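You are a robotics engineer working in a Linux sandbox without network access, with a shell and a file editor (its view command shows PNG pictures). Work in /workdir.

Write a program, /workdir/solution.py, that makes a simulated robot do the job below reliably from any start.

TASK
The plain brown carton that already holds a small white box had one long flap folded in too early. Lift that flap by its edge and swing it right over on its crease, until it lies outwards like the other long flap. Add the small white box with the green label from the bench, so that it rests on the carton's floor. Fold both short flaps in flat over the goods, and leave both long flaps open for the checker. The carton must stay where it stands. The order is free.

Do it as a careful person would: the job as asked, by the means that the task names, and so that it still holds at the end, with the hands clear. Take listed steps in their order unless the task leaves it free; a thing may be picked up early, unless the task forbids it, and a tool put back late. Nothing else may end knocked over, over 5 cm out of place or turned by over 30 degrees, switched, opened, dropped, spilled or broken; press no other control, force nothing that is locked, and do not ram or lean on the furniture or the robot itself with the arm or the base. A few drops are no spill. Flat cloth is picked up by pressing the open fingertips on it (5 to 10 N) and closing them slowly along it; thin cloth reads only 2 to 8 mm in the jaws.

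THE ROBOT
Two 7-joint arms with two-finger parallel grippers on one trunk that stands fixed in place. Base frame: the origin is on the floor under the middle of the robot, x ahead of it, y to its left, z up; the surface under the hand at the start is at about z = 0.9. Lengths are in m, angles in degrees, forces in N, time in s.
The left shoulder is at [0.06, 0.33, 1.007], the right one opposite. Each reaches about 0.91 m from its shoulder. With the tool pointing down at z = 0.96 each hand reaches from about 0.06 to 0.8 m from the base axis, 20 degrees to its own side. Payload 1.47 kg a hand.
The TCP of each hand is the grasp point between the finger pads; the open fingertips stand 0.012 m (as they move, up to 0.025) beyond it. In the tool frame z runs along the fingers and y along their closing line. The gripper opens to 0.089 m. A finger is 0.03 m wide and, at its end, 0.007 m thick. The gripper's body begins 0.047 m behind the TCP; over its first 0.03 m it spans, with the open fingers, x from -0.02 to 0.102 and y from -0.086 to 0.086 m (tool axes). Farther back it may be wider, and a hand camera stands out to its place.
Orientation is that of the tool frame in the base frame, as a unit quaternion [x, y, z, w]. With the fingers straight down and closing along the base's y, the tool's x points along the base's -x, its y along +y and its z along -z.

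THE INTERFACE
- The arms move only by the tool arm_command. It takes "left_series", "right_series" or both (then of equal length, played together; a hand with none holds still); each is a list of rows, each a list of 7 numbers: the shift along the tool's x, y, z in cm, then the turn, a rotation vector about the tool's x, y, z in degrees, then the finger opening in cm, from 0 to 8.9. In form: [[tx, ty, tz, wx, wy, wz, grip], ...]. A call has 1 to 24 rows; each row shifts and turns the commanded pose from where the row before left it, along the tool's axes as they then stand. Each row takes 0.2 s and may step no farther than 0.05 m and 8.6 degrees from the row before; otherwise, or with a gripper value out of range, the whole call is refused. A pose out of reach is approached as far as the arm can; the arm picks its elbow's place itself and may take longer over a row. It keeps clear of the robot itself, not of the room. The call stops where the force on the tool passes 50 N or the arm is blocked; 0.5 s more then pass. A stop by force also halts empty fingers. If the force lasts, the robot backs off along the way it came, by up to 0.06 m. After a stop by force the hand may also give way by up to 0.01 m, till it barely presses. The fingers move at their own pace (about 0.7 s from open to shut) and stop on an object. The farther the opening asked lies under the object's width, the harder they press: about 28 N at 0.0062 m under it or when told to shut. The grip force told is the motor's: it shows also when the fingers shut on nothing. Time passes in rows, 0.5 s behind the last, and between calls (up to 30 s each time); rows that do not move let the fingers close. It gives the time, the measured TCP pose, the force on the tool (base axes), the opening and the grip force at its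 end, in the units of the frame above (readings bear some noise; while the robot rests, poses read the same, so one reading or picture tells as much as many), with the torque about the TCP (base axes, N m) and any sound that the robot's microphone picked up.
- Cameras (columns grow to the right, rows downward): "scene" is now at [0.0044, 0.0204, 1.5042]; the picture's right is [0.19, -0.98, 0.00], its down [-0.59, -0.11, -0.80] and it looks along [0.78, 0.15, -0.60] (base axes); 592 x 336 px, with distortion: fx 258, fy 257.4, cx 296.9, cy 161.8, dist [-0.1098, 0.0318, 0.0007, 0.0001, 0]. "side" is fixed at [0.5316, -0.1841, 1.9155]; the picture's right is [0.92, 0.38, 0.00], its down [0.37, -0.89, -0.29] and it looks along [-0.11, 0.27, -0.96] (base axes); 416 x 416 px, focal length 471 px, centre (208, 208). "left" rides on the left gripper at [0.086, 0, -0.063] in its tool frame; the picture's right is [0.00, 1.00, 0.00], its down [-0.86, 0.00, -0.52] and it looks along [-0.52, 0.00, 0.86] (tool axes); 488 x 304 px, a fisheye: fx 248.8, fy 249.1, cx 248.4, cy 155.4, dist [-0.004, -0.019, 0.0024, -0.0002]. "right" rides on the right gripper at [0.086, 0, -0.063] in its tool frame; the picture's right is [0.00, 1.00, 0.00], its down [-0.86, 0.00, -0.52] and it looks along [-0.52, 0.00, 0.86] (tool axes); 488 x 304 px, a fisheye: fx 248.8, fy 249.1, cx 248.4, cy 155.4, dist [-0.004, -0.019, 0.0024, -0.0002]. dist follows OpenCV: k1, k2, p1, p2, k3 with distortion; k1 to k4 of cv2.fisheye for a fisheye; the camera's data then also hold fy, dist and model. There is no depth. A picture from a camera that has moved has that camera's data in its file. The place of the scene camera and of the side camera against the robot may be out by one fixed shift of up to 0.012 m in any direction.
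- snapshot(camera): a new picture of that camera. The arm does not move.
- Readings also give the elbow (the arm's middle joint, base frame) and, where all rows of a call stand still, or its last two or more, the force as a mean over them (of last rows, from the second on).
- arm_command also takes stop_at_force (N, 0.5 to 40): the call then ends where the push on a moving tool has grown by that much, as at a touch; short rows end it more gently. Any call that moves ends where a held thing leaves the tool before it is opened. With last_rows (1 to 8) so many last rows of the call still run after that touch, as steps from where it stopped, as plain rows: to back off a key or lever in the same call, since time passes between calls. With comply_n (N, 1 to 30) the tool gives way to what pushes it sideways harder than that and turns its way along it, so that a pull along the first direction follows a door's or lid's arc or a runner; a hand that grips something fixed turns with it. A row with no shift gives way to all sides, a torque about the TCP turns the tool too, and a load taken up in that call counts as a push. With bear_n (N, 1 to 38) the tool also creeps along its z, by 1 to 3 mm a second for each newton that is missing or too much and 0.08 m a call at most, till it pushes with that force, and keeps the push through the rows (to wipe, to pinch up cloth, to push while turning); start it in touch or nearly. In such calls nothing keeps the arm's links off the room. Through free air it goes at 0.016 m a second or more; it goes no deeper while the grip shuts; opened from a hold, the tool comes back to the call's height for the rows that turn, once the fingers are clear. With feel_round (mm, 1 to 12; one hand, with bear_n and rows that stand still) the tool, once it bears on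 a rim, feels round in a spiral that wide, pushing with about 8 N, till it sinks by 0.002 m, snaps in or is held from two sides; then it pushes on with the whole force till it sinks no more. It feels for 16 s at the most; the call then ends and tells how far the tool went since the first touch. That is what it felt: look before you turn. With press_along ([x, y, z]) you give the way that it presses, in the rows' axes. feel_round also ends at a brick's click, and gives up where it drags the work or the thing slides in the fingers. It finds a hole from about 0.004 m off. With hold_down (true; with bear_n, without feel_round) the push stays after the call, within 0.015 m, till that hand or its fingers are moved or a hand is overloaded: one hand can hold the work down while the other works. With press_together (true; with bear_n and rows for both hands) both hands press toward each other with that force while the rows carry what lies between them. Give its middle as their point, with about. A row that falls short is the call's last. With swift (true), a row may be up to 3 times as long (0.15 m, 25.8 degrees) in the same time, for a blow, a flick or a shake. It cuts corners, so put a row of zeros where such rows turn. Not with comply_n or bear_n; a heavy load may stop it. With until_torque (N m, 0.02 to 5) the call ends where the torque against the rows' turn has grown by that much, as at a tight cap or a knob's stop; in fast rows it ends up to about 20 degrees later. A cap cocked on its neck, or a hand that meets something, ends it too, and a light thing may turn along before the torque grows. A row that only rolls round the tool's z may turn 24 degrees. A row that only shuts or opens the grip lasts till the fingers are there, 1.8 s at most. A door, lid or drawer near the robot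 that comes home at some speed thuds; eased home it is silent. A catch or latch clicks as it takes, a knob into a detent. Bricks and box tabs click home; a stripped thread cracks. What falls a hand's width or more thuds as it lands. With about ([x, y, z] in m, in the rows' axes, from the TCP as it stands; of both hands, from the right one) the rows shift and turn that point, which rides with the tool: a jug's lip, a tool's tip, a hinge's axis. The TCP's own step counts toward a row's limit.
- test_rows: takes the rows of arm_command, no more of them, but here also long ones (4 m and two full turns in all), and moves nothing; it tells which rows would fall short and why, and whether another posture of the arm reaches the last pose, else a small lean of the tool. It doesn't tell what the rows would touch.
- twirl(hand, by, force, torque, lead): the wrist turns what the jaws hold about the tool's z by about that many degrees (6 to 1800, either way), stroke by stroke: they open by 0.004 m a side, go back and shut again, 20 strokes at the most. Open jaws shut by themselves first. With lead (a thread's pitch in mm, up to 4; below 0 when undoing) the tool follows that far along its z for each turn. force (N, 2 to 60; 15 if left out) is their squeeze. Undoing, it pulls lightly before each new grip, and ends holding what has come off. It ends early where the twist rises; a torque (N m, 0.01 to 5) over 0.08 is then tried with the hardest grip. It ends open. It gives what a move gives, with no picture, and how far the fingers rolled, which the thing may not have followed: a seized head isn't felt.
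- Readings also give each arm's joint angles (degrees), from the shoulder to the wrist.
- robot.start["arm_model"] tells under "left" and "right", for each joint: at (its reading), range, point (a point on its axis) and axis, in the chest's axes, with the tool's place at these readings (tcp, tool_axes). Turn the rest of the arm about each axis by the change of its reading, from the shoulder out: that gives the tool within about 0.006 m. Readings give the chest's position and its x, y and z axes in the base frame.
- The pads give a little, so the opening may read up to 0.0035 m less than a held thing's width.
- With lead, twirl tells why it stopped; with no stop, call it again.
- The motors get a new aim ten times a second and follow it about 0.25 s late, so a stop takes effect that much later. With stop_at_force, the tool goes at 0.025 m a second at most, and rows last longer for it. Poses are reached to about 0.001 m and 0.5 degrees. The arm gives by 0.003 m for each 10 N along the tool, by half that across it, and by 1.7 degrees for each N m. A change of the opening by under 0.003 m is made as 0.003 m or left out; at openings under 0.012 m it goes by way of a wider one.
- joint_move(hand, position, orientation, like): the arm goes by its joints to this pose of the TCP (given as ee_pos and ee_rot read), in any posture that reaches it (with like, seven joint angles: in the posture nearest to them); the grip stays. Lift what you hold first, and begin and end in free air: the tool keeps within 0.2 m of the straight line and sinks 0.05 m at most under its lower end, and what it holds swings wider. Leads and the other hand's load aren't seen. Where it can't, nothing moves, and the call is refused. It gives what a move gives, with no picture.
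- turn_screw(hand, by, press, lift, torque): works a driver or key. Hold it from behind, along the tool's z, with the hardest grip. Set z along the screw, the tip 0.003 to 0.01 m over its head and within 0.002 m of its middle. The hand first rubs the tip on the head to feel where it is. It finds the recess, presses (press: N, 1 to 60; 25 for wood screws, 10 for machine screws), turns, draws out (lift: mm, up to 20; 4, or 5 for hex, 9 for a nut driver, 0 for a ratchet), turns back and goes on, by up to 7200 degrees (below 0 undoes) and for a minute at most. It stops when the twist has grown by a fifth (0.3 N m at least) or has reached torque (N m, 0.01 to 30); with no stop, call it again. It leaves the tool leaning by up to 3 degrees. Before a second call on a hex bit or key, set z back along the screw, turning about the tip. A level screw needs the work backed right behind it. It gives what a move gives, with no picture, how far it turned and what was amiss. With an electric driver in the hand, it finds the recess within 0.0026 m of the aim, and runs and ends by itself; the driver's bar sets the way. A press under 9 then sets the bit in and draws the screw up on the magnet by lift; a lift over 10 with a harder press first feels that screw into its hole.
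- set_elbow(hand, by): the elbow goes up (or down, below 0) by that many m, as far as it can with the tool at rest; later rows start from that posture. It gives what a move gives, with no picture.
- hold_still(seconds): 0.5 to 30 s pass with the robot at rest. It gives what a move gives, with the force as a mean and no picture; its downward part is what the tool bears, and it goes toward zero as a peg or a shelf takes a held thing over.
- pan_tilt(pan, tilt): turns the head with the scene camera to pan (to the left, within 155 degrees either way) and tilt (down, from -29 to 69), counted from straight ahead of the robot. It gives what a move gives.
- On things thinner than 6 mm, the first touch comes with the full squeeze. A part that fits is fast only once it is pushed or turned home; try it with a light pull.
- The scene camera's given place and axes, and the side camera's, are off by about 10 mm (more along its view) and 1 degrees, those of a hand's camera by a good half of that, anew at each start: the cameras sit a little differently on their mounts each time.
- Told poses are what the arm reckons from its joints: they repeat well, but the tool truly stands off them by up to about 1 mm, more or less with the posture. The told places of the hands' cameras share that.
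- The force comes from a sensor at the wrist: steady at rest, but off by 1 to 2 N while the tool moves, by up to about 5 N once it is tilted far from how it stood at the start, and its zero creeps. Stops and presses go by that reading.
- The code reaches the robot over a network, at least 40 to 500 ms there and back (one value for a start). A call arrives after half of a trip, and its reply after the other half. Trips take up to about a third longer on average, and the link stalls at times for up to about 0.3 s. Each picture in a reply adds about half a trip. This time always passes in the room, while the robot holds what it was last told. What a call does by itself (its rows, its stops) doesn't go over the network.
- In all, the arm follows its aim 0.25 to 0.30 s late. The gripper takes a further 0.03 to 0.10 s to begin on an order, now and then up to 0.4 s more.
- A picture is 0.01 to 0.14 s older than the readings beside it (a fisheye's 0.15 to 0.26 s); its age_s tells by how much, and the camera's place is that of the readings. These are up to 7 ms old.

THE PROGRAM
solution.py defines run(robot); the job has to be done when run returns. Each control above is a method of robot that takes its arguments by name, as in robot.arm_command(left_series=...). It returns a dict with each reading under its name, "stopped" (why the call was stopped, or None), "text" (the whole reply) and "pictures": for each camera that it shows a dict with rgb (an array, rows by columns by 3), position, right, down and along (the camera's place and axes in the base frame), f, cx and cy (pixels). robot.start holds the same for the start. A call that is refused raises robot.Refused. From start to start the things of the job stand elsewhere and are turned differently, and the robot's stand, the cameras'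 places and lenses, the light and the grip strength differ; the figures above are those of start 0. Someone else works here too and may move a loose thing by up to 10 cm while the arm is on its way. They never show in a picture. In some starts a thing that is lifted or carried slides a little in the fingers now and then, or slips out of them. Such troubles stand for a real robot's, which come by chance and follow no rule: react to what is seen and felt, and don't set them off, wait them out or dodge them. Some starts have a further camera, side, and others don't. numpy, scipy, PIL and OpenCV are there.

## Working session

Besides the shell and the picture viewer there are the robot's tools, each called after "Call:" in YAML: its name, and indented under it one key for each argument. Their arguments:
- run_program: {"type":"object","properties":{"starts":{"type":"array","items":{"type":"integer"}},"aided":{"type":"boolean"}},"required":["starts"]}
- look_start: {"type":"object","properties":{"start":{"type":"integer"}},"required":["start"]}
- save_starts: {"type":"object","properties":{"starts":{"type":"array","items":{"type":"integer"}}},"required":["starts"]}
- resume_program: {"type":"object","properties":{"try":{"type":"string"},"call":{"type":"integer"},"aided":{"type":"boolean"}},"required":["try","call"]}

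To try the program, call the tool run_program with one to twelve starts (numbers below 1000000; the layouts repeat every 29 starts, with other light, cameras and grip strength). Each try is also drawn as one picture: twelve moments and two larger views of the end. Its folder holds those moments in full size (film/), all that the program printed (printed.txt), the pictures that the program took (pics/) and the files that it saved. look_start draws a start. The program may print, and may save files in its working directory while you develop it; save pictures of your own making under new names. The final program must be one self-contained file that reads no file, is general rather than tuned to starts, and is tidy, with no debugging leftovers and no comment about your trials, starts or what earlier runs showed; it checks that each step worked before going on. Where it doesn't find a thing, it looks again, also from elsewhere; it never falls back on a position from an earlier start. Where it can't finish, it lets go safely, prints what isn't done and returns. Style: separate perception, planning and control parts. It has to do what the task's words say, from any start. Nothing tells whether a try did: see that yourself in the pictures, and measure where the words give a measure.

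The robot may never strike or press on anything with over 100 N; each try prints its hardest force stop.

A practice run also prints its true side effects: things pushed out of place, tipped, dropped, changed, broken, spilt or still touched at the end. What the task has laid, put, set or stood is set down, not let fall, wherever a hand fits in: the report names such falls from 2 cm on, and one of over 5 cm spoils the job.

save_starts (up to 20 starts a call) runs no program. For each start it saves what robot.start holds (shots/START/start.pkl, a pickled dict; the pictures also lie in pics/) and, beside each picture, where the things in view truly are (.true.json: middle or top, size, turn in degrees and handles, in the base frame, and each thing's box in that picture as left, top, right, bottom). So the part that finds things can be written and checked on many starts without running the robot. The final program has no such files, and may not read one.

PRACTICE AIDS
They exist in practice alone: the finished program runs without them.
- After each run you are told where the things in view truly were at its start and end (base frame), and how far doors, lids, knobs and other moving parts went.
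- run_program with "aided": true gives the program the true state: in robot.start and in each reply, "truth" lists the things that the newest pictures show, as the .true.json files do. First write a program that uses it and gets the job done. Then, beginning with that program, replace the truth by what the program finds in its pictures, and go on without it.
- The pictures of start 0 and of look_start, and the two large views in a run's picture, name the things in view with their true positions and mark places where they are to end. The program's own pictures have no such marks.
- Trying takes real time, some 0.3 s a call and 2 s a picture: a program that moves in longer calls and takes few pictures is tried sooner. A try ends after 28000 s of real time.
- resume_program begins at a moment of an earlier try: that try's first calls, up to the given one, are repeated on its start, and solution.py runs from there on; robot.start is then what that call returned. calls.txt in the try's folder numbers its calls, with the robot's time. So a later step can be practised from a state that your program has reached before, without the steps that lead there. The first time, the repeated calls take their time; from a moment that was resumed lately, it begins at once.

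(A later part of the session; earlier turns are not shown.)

```bash
cd /workdir; ls; ls runs 2>/dev/null | tail -20; cat dev/brief.sh; cat dev/topple.py; wc -l src/*.py
```

```text
build.sh
dev
dump.py
mont.py
pics
runs
shots
solution.py
src
src_bak1
src_bak2
start0
v
011_start7
012_start13
012_start14
012_start15
012_start16
012_start17
012_start7
013_start47
013_start48
013_start49
013_start50
013_start52
014_start47
014_start53
014_start54
014_start55
014_start56
014_start57
015_start0
015_start11
#!/bin/sh
# brief.sh run: moves, holds and setbacks
grep "plan_move\|find_held\|STOP\|!! [pctf]\|find_box ->\|plan_way\|follow ->" /workdir/runs/$1/out.txt | sed -e 's/ tilt0//g; s/ h50//g; s/([0-9.]*s)//; s/stopped in row/row/; s/the force on the tool changed by as mu[c]*/force/; s/  */ /g; s/Box(//g; s/find_held ->/H/; s/, \[P(.*//; s/ -> / /' | cut -c1-${W:-170}

# ===== dev: topple the box first
_add = Job.add_box
def _topple(self):
    if not getattr(self, 'toppled', False):
        self.toppled = True
        self.find_goods()
        n = TOPPLES
        while n:
            self.seek_box()
            box = self.box
            if box.half.argmin() == 0:
                box = Block(box.place, box.axes @ turn('z', 90), box.half[[1, 0, 2]])
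            move = plan_righting(box, self.carton, self.surroundings(), [])
            self.put_box(self.take_box(move), None, move.relay); self.let_go()
            n -= abs(move.relay.axes[2, 2]) < 0.5
        self.check_carton()
        _say('==== toppled')
    _add(self)
Job.add_box = _topple
  226 src/a_geometry.py
  235 src/b_fit.py
  240 src/c_find.py
  415 src/d_plan.py
   98 src/e_control.py
  342 src/f_job.py
 1556 total
```

```bash
cd /workdir; cat src/d_plan.py
```

```text
# ----------------------------------------------------------------------------- planning

ARM_LENGTH = 0.64                           # from the shoulder to the wrist, a little short of stretched
LEAST_GAP = 0.003
BITE = 0.02                                 # how far the fingertips reach past a flap's edge
STAND_OFFS = (0.12, 0.05, 0.0)              # where the hand stops to look on its way down to the box
ROOM = 0.03                                 # kept round the carried box, in case it slides
LEG = 0.11                                  # how far it is carried between two looks at it
LIFT = 0.011                                # how far the box is lifted to see whether it is held
RELAY_COST = 12.0
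DETOUR_COST = 20.0


@dataclass
class Surroundings:
    blocks: list
    bench: Bench = None

    def gap(self, points):
        """The least distance from anything, for each set of points (any shape by n by 3)."""
        gaps = points[..., 2] - BENCH_Z
        for thing in self.blocks + [self.bench] * (self.bench is not None):
            gaps = np.minimum(gaps, thing.distance(points))
        return gaps.min(-1)


def tightness(gap, wanted):
    """The cost of passing something by less than the wanted gap."""
    return np.where(gap < LEAST_GAP, 1e6, 10 * np.maximum(0, 1 - gap / wanted) ** 2)


def failures(tool, spurned):
    """How often something has failed from about this pose."""
    return sum(norm(tool.place - bad.place) < 0.012 and tool.angle_to(bad) < 20 for bad in spurned)


def nearest_first(place):
    return sorted(SHOULDERS, key=lambda side: norm(place - SHOULDERS[side]))


def bearing(side, place):
    return heading(place - SHOULDERS[side])


def twist(side, tool):
    """The hand's turn against its arm, from 0 to 360. The wrist can't pass from the one to the other."""
    return (heading(-tool.axes[:, 0]) - bearing(side, tool.place)) % 360


def arm_span(side, tool):
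    """From the shoulder to the forearm's end."""
    across = tool.to_local(SHOULDERS[side]) * (1, 1, 0)
    return tool.to_base(WRIST + WRIST_OFFSET * across / norm(across)) - SHOULDERS[side]


def within_length(side, tool):
    return norm(arm_span(side, tool)) < ARM_LENGTH


def highest_elbow(side, tool):
    """The height that the elbow can rise to with the hand at tool."""
    span = arm_span(side, tool)
    bend = np.arccos(np.clip((UPPER_ARM ** 2 + span @ span - FOREARM ** 2) / (2 * UPPER_ARM * norm(span)), -1, 1))
    return SHOULDERS[side][2] + UPPER_ARM * np.sin(np.arcsin(span[2] / norm(span)) + bend)


def in_reach(side, *tools):
    return all(within_length(side, tool) and 20 <= twist(side, tool) <= 340 for tool in tools)


def survey_pose(side):
    """From here the hand's camera overlooks its half of the bench, and the arm hides little from the head."""
    sign = np.sign(SHOULDERS[side][1])
    return Pose(np.array([0.38, sign * 0.27, 1.27]), tool_axes(sign * 15, 15))


def rest_pose(side):
    """Out of the other arm's way."""
    sign = np.sign(SHOULDERS[side][1])
    return Pose(np.array([0.3, sign * 0.46, 1.27]), tool_axes(sign * 90, 0))


def viewpoints(side, target, height):
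    """Two poses side by side, from which the hand's camera looks down on target."""
    yaw = bearing(side, target) + 180
    poses = []
    for sideways in (-0.06, 0.06):
        tool = Pose(np.array([*target[:2], BENCH_Z + height]), tool_axes(yaw, 30))
        tool = tool.shifted(tool.axes @ (-0.086, sideways, 0.063))
        while not within_length(side, tool):
            tool = tool.shifted(turn("z", yaw) @ (0.01, 0, 0))
        poses.append(tool)
    return poses


def glide(side, start, end, via=()):
    """Poses on straight lines from start to end; the hand turns the way round that the wrist can follow."""
    corners = np.array([start.place, *via, end.place])
    gone = np.concatenate([[0], np.cumsum(norm(np.diff(corners, axis=0)) + 1e-6)])
    yaws = [bearing(side, tool.place) + twist(side, tool) for tool in (start, end)]
    tilts = Slerp([0, 1], Rotation.from_matrix([turn("z", -yaw) @ tool.axes for yaw, tool in zip(yaws, (start, end))]))
    shares = np.linspace(0, 1, 2 + int(max(gone[-1] / 0.025, abs(yaws[1] - yaws[0]) / 7)))
    return [Pose(np.array([np.interp(share * gone[-1], gone, column) for column in corners.T]),
                 turn("z", np.interp(share, (0, 1), yaws)) @ tilts(share).as_matrix()) for share in shares]


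def plan_heights(side, line, shape, surroundings, room):
    """Raises and lowers the poses of line so that shape (points in the tool frame) passes everything.

    The path keeps room where it can, and otherwise stays low. Gives its cost and its poses.
    """
    first, last = line[0].place[2], line[-1].place[2]
    heights = np.union1d(np.arange(BENCH_Z + 0.03, 1.32, 0.012), [first, last])
    order = np.arange(len(heights))
    totals, entries = np.where(heights == first, 0.0, np.inf), []
    for tool in line:
        lifts = (heights - tool.place[2])[:, None] * UP
        tolls = 0.1 + (heights - BENCH_Z) + tightness(surroundings.gap(tool.to_base(shape) + lifts[:, None]), room)
        tolls += [0 if within_length(side, tool.shifted(lift)) else 1e6 for lift in lifts]
        tolls[totals == 0] = 0.1
        climbed = np.cumsum(tolls)
        options = totals + np.abs(climbed[:, None] - climbed) + tolls[np.minimum(order[:, None], order)]
        entries.append(options.argmin(1))
        totals = options.min(1)
    level = np.searchsorted(heights, last)
    cost, path = totals[level], []
    for tool, entry in zip(line[::-1], entries[::-1]):
        path += [tool.shifted((heights[k] - tool.place[2]) * UP) for k in dict.fromkeys((level, entry[level]))]
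        level = entry[level]
    return cost, path[::-1]


def plan_travel(side, start, end, opening, surroundings):
    """The empty hand's way from start to end."""
    line, shape = glide(side, start, end), hand_points(opening)
    gaps = surroundings.gap(np.array([tool.to_base(shape) for tool in line]))
    if gaps.min() >= min(0.03, gaps[0], gaps[-1]) and all(within_length(side, tool) for tool in line[1:]):
        return line
    return plan_heights(side, line, shape, surroundings, 0.04)[1]


@dataclass
class Stroke:
    """A push on a flap with the shut fingers."""
    side: str
    entry: Pose
    swing: list
    end: Pose


def strokes(carton, name, target, others):
    """Ways for the fingertips to come in behind the flap's edge and swing it to the target angle, the best first."""
    now, flat = carton.angles[name], carton.flap_frame(name, 0)
    way = np.sign(target - now)

    def touch(axes, along, angle):
        """The flap's edge rests on the fingers' side or, once it leans away from them, their tips on its face."""
        frame = carton.flap_frame(name, angle)
        push = way * frame.axes[:, 2] @ axes
        point = frame.to_base((FLAP_LENGTH, along, -way * CARD / 2))
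        point += BITE * (axes[:, 2] if push[2] < 0 else -frame.axes[:, 0])
        corner = np.clip(4 * push[:2], -1, 1) * (0.015, 0.007)
        return Pose(point - axes @ (*corner, fingertip_reach(0.0)), axes)

    # The fingers' narrow sides come first: their backs have a step that catches the flap's edge.
    for spin, roll, along, lean, side in product((0, 180, 90, -90), (0, 35, -35), (0, 0.05, -0.05), (40, 20, 0, 60),
                                                 nearest_first(flat.place)):
        axes = tool_axes(heading(way * flat.axes[:, 0]), lean, roll) @ turn("z", spin)
        if way * carton.flap_frame(name, now).axes[:, 2] @ axes[:, 2] < -0.7:
            continue
        swing = [touch(axes, along, angle) for angle in np.arange(now - 12 * way, target - 12 * way, 6 * way)]
        stroke = Stroke(side, swing[0].backed(0.05), swing + [touch(axes, along, target - 10 * way)],
                        touch(axes, along, target))
        poses = [stroke.entry, *stroke.swing, stroke.end]
        hand = np.array([tool.to_base(hand_points(0.0)) for tool in poses])
        if (in_reach(side, *poses) and others.gap(hand).min() > 0.008
                and carton.flap(name).distance(hand[:2]).min() > 0.005):
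            yield stroke


@dataclass(eq=False)
class Grip:
    held: Block                             # the box in the tool frame
    width: float                            # the opening at which the fingers meet it
    opening: float                          # the opening on the way down
    cost: float
    square: bool                            # whether the pads lie flat on the box's sides

    @property
    def pads(self):
        return np.array([0, 0, fingertip_reach(self.width) - 0.01])

    @property
    def firm(self):
        return self.held.distance(self.pads) < -0.003

    def tool_at(self, box):
        return box.carry(self.held.relative(Pose(np.zeros(3), np.eye(3))))

    def differs_from(self, other):
        return norm(self.held.place - other.held.place) > 0.003 or self.held.angle_to(other.held) > 3


@lru_cache
def grips(half):
    """Ways to take a box across its y, the plainest first: upright, in the middle and deep."""
    options = []
    for lean, roll, slide, depth, spare in product((0, -12, 12, -24, 24, -36, 36), (0, -12, 12, -24, 24),
                                                   (0, -0.012, 0.012, -0.024, 0.024), (0.026, 0.018, 0.01),
                                                   (0.024, 0.013)):
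        axes = tool_axes(0, lean, roll)
        upper = 1 if axes[2, 1] > 0 else -1
        width = (2 * half[1] + depth * abs(axes[2, 1])) / np.cos(np.radians(roll))
        tips = (slide, upper * half[1], half[2]) + axes @ (0, -upper * width / 2, depth)
        held = Pose(tips, axes).backed(fingertip_reach(width)).relative(Block(np.zeros(3), np.eye(3), np.array(half)))
        cost = abs(lean) / 12 + abs(roll) / 6 + abs(slide) / 0.008 + (0.026 - depth) / 0.004 + (0.024 - spare) / 0.008
        options.append(Grip(held, width, round(min(WIDEST, width + spare), 3), cost, roll == 0 and depth > 0.015))
    return sorted(options, key=lambda grip: grip.cost)


def release_opening(width):
    return round(min(WIDEST, width + 0.007), 3)


class Packing:
    """Where on the carton's floor the box can be set down."""

    def __init__(self, carton, surroundings, half):
        self.carton, self.surroundings, self.known = carton, surroundings, {}
        floor = carton.pose.to_base(grid((-0.006, 0.007), (-0.09, 0.09), 0.003, CARD).reshape(-1, 3))
        self.spots = []
        for yaw in np.arange(0, 360, 7.5):
            box = standing_box(0, 0, 0, carton.yaw + yaw, 2 * np.array(half))
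            waist = replace(box, half=box.half * (1, 1, 1e-3)).surface(0.012)
            gaps = surroundings.gap(floor[:, None] + waist)
            if gaps.max() > 0.005:
                self.spots.append((box, floor[gaps > 0.005], gaps[gaps > 0.005]))

    def best(self, side, grip):
        """The cost of setting the box down with this grip, and the box as it then stands."""
        best = (np.inf, None)
        for box, places, box_gaps in self.spots:
            tool = grip.tool_at(box)
            able = np.array([in_reach(side, tool.shifted(place + (RIM + ROOM) * UP)) for place in places])
            if able.any():
                hand = tool.to_base(hand_points(release_opening(grip.width)))
                gaps = self.surroundings.gap(places[able, None] + hand[hand[:, 2] < 0.2])
                costs = tightness(gaps, 0.009) + tightness(box_gaps[able], 0.012)
                if costs.min() < min(best[0], 1e6):
                    best = (costs.min(), box.shifted(places[able][costs.argmin()]))
        return best

    def cost(self, side, grip):
        key = (side, *grip.held.place)
            self.known[key] = self.best(side, grip)[0] if grip.square else np.inf

    def easiest(self, options):
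        """The cost, side and grip with which the box goes in best, if it can be taken as wished."""
        best = (np.inf, None, None)
        for grip, side in product(options, SHOULDERS):
            if grip.cost < best[0] and grip.cost + self.cost(side, grip) < best[0]:
                best = (grip.cost + self.cost(side, grip), side, grip)
        return best


@dataclass
class Move:
    side: str
    grip: Grip
    box: Block                              # turned by half a turn if the grip is meant that way round
    relay: Block = None                     # where on the bench it goes, if it can't go straight into the carton


def both_ways(box):
    return box, box.turned(turn("z", 180))


def can_take(side, grip, box):
    return in_reach(side, grip.tool_at(box), grip.tool_at(box).backed(STAND_OFFS[0]))


def laden_points(grip):
    return np.vstack([hand_points(round(grip.width, 3)), grip.held.surface(0.012)])


def way_out(start, shape, surroundings):
    """The nearest pose level with start from which shape (points in the tool frame) is free to rise."""
    def cost(shift):
        steps = np.vstack([np.outer((0.3, 0.6), shift), shift + np.outer(np.arange(0, 0.16, 0.02), UP)])
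        return norm(shift) / 0.02 + tightness(surroundings.gap(start.to_base(shape) + steps[:, None]), 0.01).sum()

    shifts = [turn("z", yaw) @ (length, 0, 0) for length in (0.015, 0.035, 0.06, 0.09) for yaw in range(0, 360, 45)]
    return start if cost(np.zeros(3)) < 10 else start.shifted(min([np.zeros(3)] + shifts, key=cost))


def plan_carry(side, grip, start, spot, carton, surroundings):
    """The laden hand's way to above spot: straight, or over the near long flap. None if there is none."""
    end = grip.tool_at(spot).shifted((RIM * carton.contains(spot.place) + ROOM) * UP)
    shape, free, routes = laden_points(grip), start, [()]
    if norm((end.place - start.place)[:2]) > 0.03:
        free = way_out(start, shape, surroundings)
    if carton.contains(spot.place) != carton.contains(start.place):
        inner = spot.place if carton.contains(spot.place) else start.place
        routes.append([carton.pose.to_base((-0.2, carton.pose.to_local(inner)[1], 0.1))])
    lines = [glide(side, start, free)[:-1] + glide(side, free, end, via) for via in routes]
    plans = [plan_heights(side, line, shape, surroundings, ROOM) for line in lines]
    cost, path = min(plans, key=lambda plan: plan[0] + DETOUR_COST * (plan is not plans[0]))
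    return path if cost < 1e6 else None


def legs_of(path):
    """The path cut into about equal parts."""
    gone = np.cumsum([norm(after.place - before.place) + 0.002 * before.angle_to(after)
                      for before, after in zip(path, path[1:])]) + 1e-6
    numbers = np.ceil(gone / gone[-1] * np.ceil(gone[-1] / LEG))
    return [[pose for pose, its in zip(path[1:], numbers) if its == number] for number in np.unique(numbers)]


def bench_spots(box, surroundings):
    """The box as it would stand at roomy places on the bench, the nearest first."""
    bench = surroundings.bench
    places = bench.floor[::4, ::4][bench.inland[::4, ::4] > 0.08]
    roomy = [thing.distance(places[:, None] + np.outer((0.03, 0.07, 0.11, 0.15), UP)).min(1) > 0.11
             for thing in surroundings.blocks + [bench]]
    spots = [standing_box(*place, heading(box.axes[:, 0]), 2 * box.half) for place in places[np.all(roomy, axis=0)]]
    return sorted(spots, key=lambda spot: norm(spot.place - box.place))


def first_reached(side, grip, start, spots, carton, surroundings):
    """One of the first spots at which the box can be set down with this grip, and the way there; else None."""
    hand = hand_points(release_opening(grip.width))
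    fitting = (spot for spot in spots if can_take(side, grip, spot)
               and surroundings.gap(grip.tool_at(spot).to_base(hand)) > LEAST_GAP)
    for spot in islice(fitting, 0, 9, 4):
        path = plan_carry(side, grip, start, spot, carton, surroundings)
        if path:
            return spot, path
    return None


def taking_cost(move, surroundings, spurned):
    """spurned lists poses of the hand from which it didn't work."""
    side, grip, tool = move.side, move.grip, move.grip.tool_at(move.box)
    if not can_take(side, grip, move.box):
        return np.inf
    hand = np.array([tool.backed(by).to_base(hand_points(grip.opening)) for by in (0, 0.02, 0.04, 0.07, 0.11)])
    return (grip.cost + tightness(surroundings.gap(hand).min(), 0.015) + abs(twist(side, tool) - 180) / 180
            + 8 * failures(tool, spurned))


def relayed(move, spots, carton, surroundings):
    """The move with one of the first spots as its goal; None if it reaches none of them."""
    lifted = move.grip.tool_at(move.box).shifted(LIFT * UP)
    way = first_reached(move.side, move.grip, lifted, spots, carton, surroundings)
    return way and replace(move, relay=way[0])


def plan_move(box, packing, surroundings, spurned):
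    """The best way to take the box, into the carton or else to a better place on the bench. None if there is none."""
    options = grips(tuple(box.half))
    least, last_side, last_grip = packing.easiest(options)
    if last_grip is None:
        return None
    best, best_cost, spots = None, 1e3, None
    for grip, (turned, way), side in product(options, enumerate(both_ways(box)), nearest_first(box.place)):
        if grip.cost >= best_cost:
            break
        move = Move(side, grip, way)
        cost = taking_cost(move, surroundings, spurned)
        if cost >= best_cost:
            continue
        if (cost + packing.cost(side, grip) < min(best_cost, cost + least + RELAY_COST)
                and relayed(move, [packing.best(side, grip)[1]], packing.carton, surroundings)):
            best, best_cost = move, cost + packing.cost(side, grip)
        elif cost + least + RELAY_COST < best_cost:
            spots = spots or [spot for spot in bench_spots(box, surroundings)
                              if any(can_take(last_side, last_grip, way) for way in both_ways(spot))]
            move = relayed(move, (both_ways(spot)[turned] for spot in spots), packing.carton, surroundings)
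            if move:
                best, best_cost = move, cost + least + RELAY_COST
    return best


def plan_righting(box, carton, surroundings, spurned):
    """A move that tips a toppled box from its side onto its end, or from there onto its bottom.

    Where no hand can do that, one that stands it in the open and turns it. None if there is none.
    """
    moves = [Move(*parts) for parts in product(SHOULDERS, grips(tuple(box.half)), both_ways(box))]
    costs = np.array([taking_cost(move, surroundings, spurned) for move in moves])
    moves = [moves[k] for k in np.argsort(costs) if costs[k] < 1e3]
    spots = bench_spots(box, surroundings)

    def tips(move):
        """The hand comes from the lid, leaning so far that it still points down after the quarter turn."""
        from_lid = move.box is box or box.half.argmin() != 0
        return from_lid and move.grip.square and move.grip.held.axes[2, 0] > 0.55

    def tipped(move, spot):
        level, yaw = BENCH_Z + box.half[0] - box.half[2], bearing(move.side, spot.place) + 180
        return standing_box(*spot.place[:2], level, yaw, 2 * box.half).turned(turn("y", 90))

    def turned(move, spot):
        return replace(spot, axes=turn("z", bearing(move.side, spot.place) + 90))

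    for candidates, goal in ((filter(tips, moves), tipped), (moves, turned)):
        for move in islice(candidates, 6):
            move = relayed(move, (goal(move, spot) for spot in spots), carton, surroundings)
            if move:
                return move
    return None
```

```bash
cd /workdir; cat src/e_control.py src/f_job.py
```

```text
# ----------------------------------------------------------------------------- control

class Setback(Exception):
    """A step that didn't work."""


class Rig:
    """The robot's arms, head and cameras."""

    def __init__(self, robot):
        self.robot, self.readings = robot, robot.start
        self.openings = {side: min(WIDEST, self.width(side)) for side in SHOULDERS}
        self.mounts = {name: np.zeros(6) for name in MOUNT_SPREAD}

    def tool(self, side):
        return Pose(np.array(self.readings[side + "_ee_pos"]),
                    Rotation.from_quat(self.readings[side + "_ee_rot"]).as_matrix())

    def width(self, side):
        return self.readings[side + "_width"]

    def grips(self, side):
        return self.width(side) > self.openings[side] + 0.005

    def call(self, control, **arguments):
        try:
            self.readings = control(**arguments)
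        except self.robot.Refused as refusal:
            raise Setback(f"the robot refused a call: {refusal}") from refusal

    def command(self, side, moves, **options):
        rows = [[float(value) for value in (*move, 100 * self.openings[side])] for move in moves]
        self.call(self.robot.arm_command, **{side + "_series": rows}, **options)

    def keep_elbow_up(self, side):
        """The robot lets the elbow sink as the hand moves about, and the forearm with it."""
        if self.readings[side + "_elbow"][2] < highest_elbow(side, self.tool(side)) - 0.04:
            self.call(self.robot.set_elbow, hand=side, by=0.3)

    def follow(self, side, path, step=0.035, **options):
        """Moves the hand through the poses of path, and tells whether it got to the last one unhindered."""
        poses = [self.tool(side)]
        for goal in path:
            start = poses[-1]
            spin = Rotation.from_matrix(start.axes.T @ goal.axes).as_rotvec()
            count = int(max(norm(goal.place - start.place) / step, start.angle_to(goal) / 7.5)) + 1
            poses += [start.shifted(share * (goal.place - start.place)).turned(Rotation.from_rotvec(share * spin).as_matrix())
                      for share in np.arange(1, count + 1) / count]
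        rows = 24 if options else 12
        for first in range(1, len(poses), rows):
            part = [self.tool(side)] + poses[first:first + rows]
            steps = [before.relative(after) for before, after in zip(part, part[1:])]
            self.command(side, [(*100 * step.place, *Rotation.from_matrix(step.axes).as_rotvec(degrees=True))
                                for step in steps], **options)
            tool = self.tool(side)
            if self.readings["stopped"] or norm(tool.place - part[-1].place) > 0.008 or tool.angle_to(part[-1]) > 4:
                return False
            if not options:
                self.keep_elbow_up(side)
        return True

    def feel(self, side, goal, step=0.004):
        """Moves slowly to goal and stops at a touch; tells whether it got there untouched."""
        return self.follow(side, [goal], step, stop_at_force=4.5)

    def set_opening(self, side, opening):
        if abs(opening - self.openings[side]) > 0.001:
            self.openings[side] = opening
            self.command(side, [np.zeros(6)])

    def unwind(self, side):
        """Turns the hand away from the nearer end of its last joint's range."""
        model = self.robot.start["arm_model"][side]
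        way = -np.sign(model["at"][6] * np.dot(model["axis"][6], model["tool_axes"][2]))
        self.command(side, [(0, 0, 0, 0, 0, 8 * way)] * 3)

    def aim_head(self, pan, tilt):
        self.call(self.robot.pan_tilt, pan=pan, tilt=tilt)

    def hiding_blocks(self, camera):
        """The parts of the robot that may stand in a camera's way."""
        blocks = []
        for side, shoulder in SHOULDERS.items():
            tool = self.tool(side)
            if side == camera:
                gap = self.width(side) + 0.013 * self.grips(side)       # a held thing shows right up to the pads
                blocks += [tool.carry(block).grown(0.004) for block in finger_blocks(gap)]
            else:
                joints = [shoulder, np.array(self.readings[side + "_elbow"]), tool.to_base(WRIST), tool.place]
                blocks += [Block.beam(start, end, 0.06, 0.06) for start, end in zip(joints, joints[1:])]
        return blocks

    def look(self, *cameras):
        self.call(self.robot.hold_still, seconds=0.5)
        return [View(camera, self.robot.snapshot(camera=camera)["pictures"][camera], self.mounts,
                     self.hiding_blocks(camera)) for camera in cameras]


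# ----------------------------------------------------------------------------- the job

ATTEMPTS = 8
HEAD_AIMS = ((8, 45), (35, 50), (-25, 50))
FLAP_SETS = (dict(front=180, back=20, left=125, right=125), dict(front=20, back=180, left=125, right=125))


class Job:
    def __init__(self, robot):
        self.rig = Rig(robot)
        self.carton = self.goods = self.box = self.bench = None
        self.views = []                     # those that show the carton as it now stands
        self.holder = None                  # the side that has the box in its fingers
        self.label = None                   # where on the box its camera saw green
        self.trail = []                     # the way that it has come since it took the box up
        self.fallen = False                 # whether the box fell to where it is
        self.spurned = []                   # poses of a hand from which a stroke or a grip didn't work

    # Moving about and looking

    def fixed_blocks(self):
        return (self.carton.blocks() if self.carton else []) + [self.goods] * (self.goods is not None)

    def surroundings(self):
        return Surroundings(self.fixed_blocks(), self.bench)

    def travel(self, side, goal):
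        """Takes the empty hand to goal."""
        around = Surroundings(self.fixed_blocks() + [self.box] * (self.box is not None), self.bench)
        tool = self.rig.tool(side)
        if norm(tool.place - goal.place) > 0.002 or tool.angle_to(goal) > 1:
            if not self.rig.follow(side, plan_travel(side, tool, goal, self.rig.openings[side], around)[1:]):
                raise Setback(f"the {side} hand was held up on its way")

    def make_room_for(self, side):
        other = "left" if side == "right" else "right"
        self.travel(other, rest_pose(other))

    def park(self):
        """Both hands go up and to their own sides, the one that is farther over first."""
        for side in sorted(SHOULDERS, key=lambda side: self.rig.tool(side).place[1] * SHOULDERS[side][1]):
            self.travel(side, survey_pose(side))

    def survey(self, aim=HEAD_AIMS[0]):
        self.park()
        self.rig.aim_head(*aim)
        return self.rig.look("scene", "left", "right")

    def look_down_on(self, target, height, side=None):
        side = side or nearest_first(target)[0]
        self.make_room_for(side)
        views = []
        for pose in viewpoints(side, target, height):
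            self.travel(side, pose)
            views += self.rig.look(side)
        return views

    # The carton

    def find_carton(self):
        """Finds the carton, and from it how the cameras sit on their mounts."""
        for side in SHOULDERS:
            self.rig.unwind(side)
        for aim in HEAD_AIMS:
            views = self.survey(aim)
            support, carton = find_carton(views, FLAP_SETS)
            if support < POSSIBLE:
                continue
            for side in nearest_first(carton.place)[::-1]:
                views += self.look_down_on(carton.place, 0.42, side)
            carton = fit_carton(carton, views, WIDE_SEARCH, calibrate=True)
            if carton_support(views, carton) > LIKELY:
                self.carton, self.views, self.bench = carton, views, Bench(views, carton)
                return
        raise Setback("the carton wasn't found")

    def check_carton(self):
        """Looks at the carton anew, from above and from the sides."""
        views = self.look_down_on(self.carton.place, 0.42) + self.survey()
        carton = fit_carton(read_flaps(self.carton, views), views, NEAR_SEARCH)
        if carton_support(views, carton) < SURE:
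            shifted = fit_carton(read_flaps(fit_carton(self.carton, views, WIDE_SEARCH), views), views, NEAR_SEARCH)
            carton = max(carton, shifted, key=lambda fitted: carton_support(views, fitted))
        if carton_support(views, carton) < LIKELY:
            raise Setback("the carton doesn't look as it should")
        if self.goods is not None:
            self.goods = carton.pose.carry(self.carton.pose.relative(self.goods))
        self.carton, self.views = carton, views

    def swing(self, name, target):
        """Swings one flap on its crease, with the shut fingers behind its edge."""
        others = [self.carton.flap(other) for other in FLAPS if other != name] + self.carton.walls()
        things = [block for block in (self.goods, self.box) if block is not None]
        options = list(islice(strokes(self.carton, name, target, Surroundings(others + things, self.bench)), 4))
        if not options:
            raise Setback(f"no hand gets at the {name} flap")
        stroke = min(options, key=lambda option: failures(option.entry, self.spurned))
        side = stroke.side
        self.make_room_for(side)
        self.rig.set_opening(side, 0.0)
        self.travel(side, stroke.entry)
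        swung = self.rig.feel(side, stroke.swing[0]) and self.rig.follow(side, stroke.swing[1:], 0.01)
        if swung:
            self.rig.feel(side, stroke.end, 0.0015)
            self.carton = replace(self.carton, angles={**self.carton.angles, name: target})
        self.spurned.append(stroke.entry)
        self.rig.follow(side, [self.rig.tool(side).backed(0.04)], 0.015)
        if not swung:
            raise Setback(f"the {side} hand was held up at the {name} flap")

    def flaps_off(self, names, angle, tolerance):
        return [name for name in names if abs(self.carton.angles[name] - angle) > tolerance]

    def set_flaps(self, names, angle, tolerance):
        """Swings those of the flaps that don't lie at angle, and looks whether they then do."""
        wrong = self.flaps_off(names, angle, tolerance)
        for name in wrong:
            self.swing(name, angle)
        if wrong:
            self.check_carton()
        for name in self.flaps_off(names, angle, tolerance):
            raise Setback(f"the {name} flap doesn't lie as it should")

    def open_long_flaps(self):
        self.set_flaps(LONG_FLAPS, 180.5, 4.5)

    def fold_short_flaps(self):
        self.set_flaps(SHORT_FLAPS, 1.5, 4)

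    def find_goods(self):
        floor = self.carton.pose.to_base(grid((-0.05, 0.05), (-0.09, 0.09), 0.008, CARD).reshape(-1, 3))
        views = self.views
        for side in nearest_first(self.carton.place):
            found = find_boxes(views, floor, [GOODS_SIZE], self.carton.blocks())
            if found and found[0][0] > LIKELY:
                self.goods = found[0][1]
                return
            views = self.look_down_on(self.carton.place, 0.34, side)
        raise Setback("the box that the carton should hold wasn't found")

    # The box

    def resting_places(self, middle):
        """Where round middle a box may stand: on the bench, on the carton's floor, on the goods or on a long flap."""
        places = grid(middle[0] + np.array([-0.15, 0.15]), middle[1] + np.array([-0.15, 0.15]), 0.008, BENCH_Z)
        places[self.carton.contains(places), 2] += CARD
        places[self.goods.distance(places + 0.01 * UP) < 0, 2] += 2 * self.goods.half[2]
        on_flaps = [self.carton.flap(name).surface(0.012) for name in LONG_FLAPS if self.fallen]
        return np.vstack([places.reshape(-1, 3), *on_flaps])

    def inspect(self, place):
        """Looks closely round a place: the evidence for the box there, the box and the views."""
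        views = self.look_down_on(place, 0.33)
        support, box = find_box(views, self.resting_places(place), self.fixed_blocks())
        labelled = box is not None and any(label_of(view, box, self.fixed_blocks()).sum() > 20
                                           for view in self.views + views)
        return support + 0.1 * labelled, box, views

    def places_to_inspect(self):
        """Lists of places: where the box was last seen, what looks like it from afar, then the whole bench."""
        if self.box is not None:
            yield [self.box.place]
        places = grid((0.15, 0.75), (-0.6, 0.7), 0.01, BENCH_Z).reshape(-1, 3)
        for aim in HEAD_AIMS:
            views = self.views if aim == HEAD_AIMS[0] else self.survey(aim)
            found = find_boxes(views, places[~self.carton.contains(places)], BOX_STANCES, self.fixed_blocks())
            yield [box.place for box in distinct([pair for pair in found if pair[0] > POSSIBLE], 3, 0.1)]
        yield [np.array([x, y, BENCH_Z]) for x, y in product((0.35, 0.55), (0.4, 0.15, -0.1, -0.35))]

    def seek_box(self):
        """Notes where the box is and what stands round it."""
        best = (0.0, None, None)
        for places in self.places_to_inspect():
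            for place in places:
                best = max(best, self.inspect(place), key=lambda sighting: sighting[0])
                if best[0] > SURE:
                    break
            evidence, box, views = best
            if evidence > (LIKELY + SURE) / 2:
                break
        if evidence < LIKELY:
            raise Setback("the box to add wasn't found")
        self.box = lid_behind(views, box, self.fixed_blocks()) if box.half.argmin() == 0 else box
        self.bench = Bench(self.views + views, self.carton, box)

    def box_is_packed(self):
        lowest = np.sort(self.box.corners()[:, 2])[:4]
        return self.carton.contains(self.box.corners()).all() and np.all(lowest < BENCH_Z + CARD + 0.006)

    def take_box(self, move):
        """Goes down to the box in stages, making sure at each that it is still there, and grips it."""
        side, grip, box = move.side, move.grip, move.box
        self.make_room_for(side)
        self.rig.set_opening(side, grip.opening)
        self.travel(side, grip.tool_at(box).backed(STAND_OFFS[0]))
        for stand_off in STAND_OFFS:
            goal = grip.tool_at(box).backed(stand_off)
            untouched = stand_off == STAND_OFFS[0] or self.rig.feel(side, goal)
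            views = self.rig.look(side)
            support, seen = track_box(box, views, self.fixed_blocks(), STANDING)
            moved = support < LIKELY or norm(seen.place - box.place) > 0.008 or seen.angle_to(box) > 6
            if moved or not untouched:
                self.rig.follow(side, [goal.backed(STAND_OFFS[0] - stand_off)], 0.015)
                raise Setback("the box was moved" if moved else "the hand met something beside the box")
            box = seen
        self.label = label_of(views[0], box, self.fixed_blocks())
        self.holder, self.trail = side, [goal.shifted(LIFT * UP)]
        self.rig.set_opening(side, 2 * box.half[1] - 0.012)
        self.rig.follow(side, self.trail, 0.006)
        return replace(grip, held=goal.relative(box))

    def check_hold(self, grip):
        """The grip as it is now: the box may have slid in the fingers."""
        side = self.holder
        (view,), tool = self.rig.look(side), self.rig.tool(side)
        self.box = tool.carry(grip.held)
        if not 2 * self.box.half[1] - 0.006 < self.rig.width(side) < grip.width + 0.008:
            self.fallen = True
            raise Setback("the box slipped out of the fingers")
        self.box = find_held(self.box, self.label, tool.to_base(grip.pads), view, self.fixed_blocks(),
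                             STEADY if grip.square else TWISTING)
        return replace(grip, held=tool.relative(self.box))

    def plan_way(self, grip, packing, relay):
        """Where the held box goes, and the way there. One that sits badly goes back on the bench."""
        side, surroundings = self.holder, self.surroundings()
        tool = self.rig.tool(side)
        choices = [[relay]] if relay else []
        if not relay and (grip.firm or self.carton.contains(self.box.place)):
            choices.append(list(filter(None, [packing.best(side, grip)[1]])))
        for spots, rise in product(choices + [bench_spots(self.box, surroundings)], (0, ROOM, 2 * ROOM)):
            way = first_reached(side, grip, tool.shifted(rise * UP), spots, self.carton, surroundings)
            if way:
                return way[0], [tool] + way[1]
        raise Setback("there is no way for the box as it is held")

    def put_box(self, grip, packing, relay):
        """Carries the box, looking after each leg how it sits, and lowers it till it rests."""
        side, planned, lowered = self.holder, None, False
        for _ in range(30):
            grip = self.check_hold(grip)
            if lowered and self.rests_on(spot):
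                self.trail, self.fallen = [], False
                return
            if lowered:
                self.rig.follow(side, [self.rig.tool(side).shifted(ROOM * UP)], 0.01)
            if lowered or planned is None or grip.differs_from(planned):
                spot, path = self.plan_way(grip, packing, relay)
                planned, legs, lowered = grip, legs_of(path), False
                relay = None if self.carton.contains(spot.place) else spot
            if not legs:
                lowered = True
                if self.rig.feel(side, grip.tool_at(spot).shifted(0.012 * UP)):
                    self.rig.feel(side, grip.tool_at(spot).shifted(-0.008 * UP), 0.0015)
            elif self.rig.follow(side, legs[0], 0.025):
                self.trail += legs.pop(0)
            else:
                planned = None
        raise Setback("the box can't be set down")

    def rests_on(self, spot):
        return self.box.corners()[:, 2].min() < spot.corners()[:, 2].min() + 0.006 and self.box.angle_to(spot) < 20

    def let_go(self):
        """Opens the fingers and lifts them clear. A box that isn't set down goes back the way it came."""
        side, rig = self.holder, self.rig
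        if side is None:
            return
        if self.trail and rig.grips(side):
            rig.follow(side, [pose.shifted(ROOM * UP) for pose in self.trail[::-1]], 0.025)
            rig.feel(side, self.trail[0].shifted(-ROOM * UP), 0.002)
        self.holder, self.trail = None, []
        rig.set_opening(side, release_opening(rig.width(side) + 0.001))
        tool = rig.tool(side)
        out = np.cross(tool.axes[:, 1], np.cross(UP, tool.axes[:, 1]))
        rig.follow(side, [tool.shifted(0.05 * out)], 0.005, stop_at_force=8)

    def next_move(self, packing):
        """What to do with the box next; None once it is where it belongs."""
        packed, move = self.box_is_packed(), None
        if not lies_flat(self.box):
            move = plan_righting(self.box, self.carton, self.surroundings(), self.spurned)
        if move is None and (self.fallen or not packed):
            move = plan_move(self.box, packing, self.surroundings(), self.spurned)
        if move is None and not packed:
            raise Setback("no hand gets at the box")
        return move

    def add_box(self):
        """Moves the box, by way of a better place on the bench if need be, until it is seen on the carton's floor."""
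        self.set_flaps(SHORT_FLAPS, 140, 50)
        if self.goods is None:
            self.find_goods()
        for _ in range(6):
            self.seek_box()
            packing = Packing(self.carton, self.surroundings(), self.box.half)
            move = self.next_move(packing)
            if move is None:
                return
            self.spurned.append(move.grip.tool_at(move.box))
            self.put_box(self.take_box(move), packing, move.relay)
            self.let_go()
        raise Setback("the box won't go in")

    # Setbacks

    def persist(self, step):
        """Does a step. After a setback it lets go, looks at the carton anew and tries again."""
        for attempt in range(1, ATTEMPTS + 1):
            try:
                if attempt > 1 and self.carton:
                    self.let_go()
                    self.check_carton()
                return step()
            except Setback as setback:
                if attempt == ATTEMPTS:
                    raise
                print(f"Trying again: {setback}.")

    def withdraw(self):
        for action in (self.let_go, self.park):
            with suppress(Setback):
                action()


def run(robot):
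    job = Job(robot)
    steps = [("finding the carton", job.find_carton),
             ("opening the long flap", job.open_long_flaps),
             ("adding the box", job.add_box),
             ("folding in the short flaps", job.fold_short_flaps),
             ("leaving both long flaps open", job.open_long_flaps)]
    try:
        while steps:
            job.persist(steps[0][1])
            steps.pop(0)
        print("Done.")
    except Setback as setback:
        print(f"Not done: {', '.join(name for name, _ in steps)} ({setback}).")
    job.withdraw()
```

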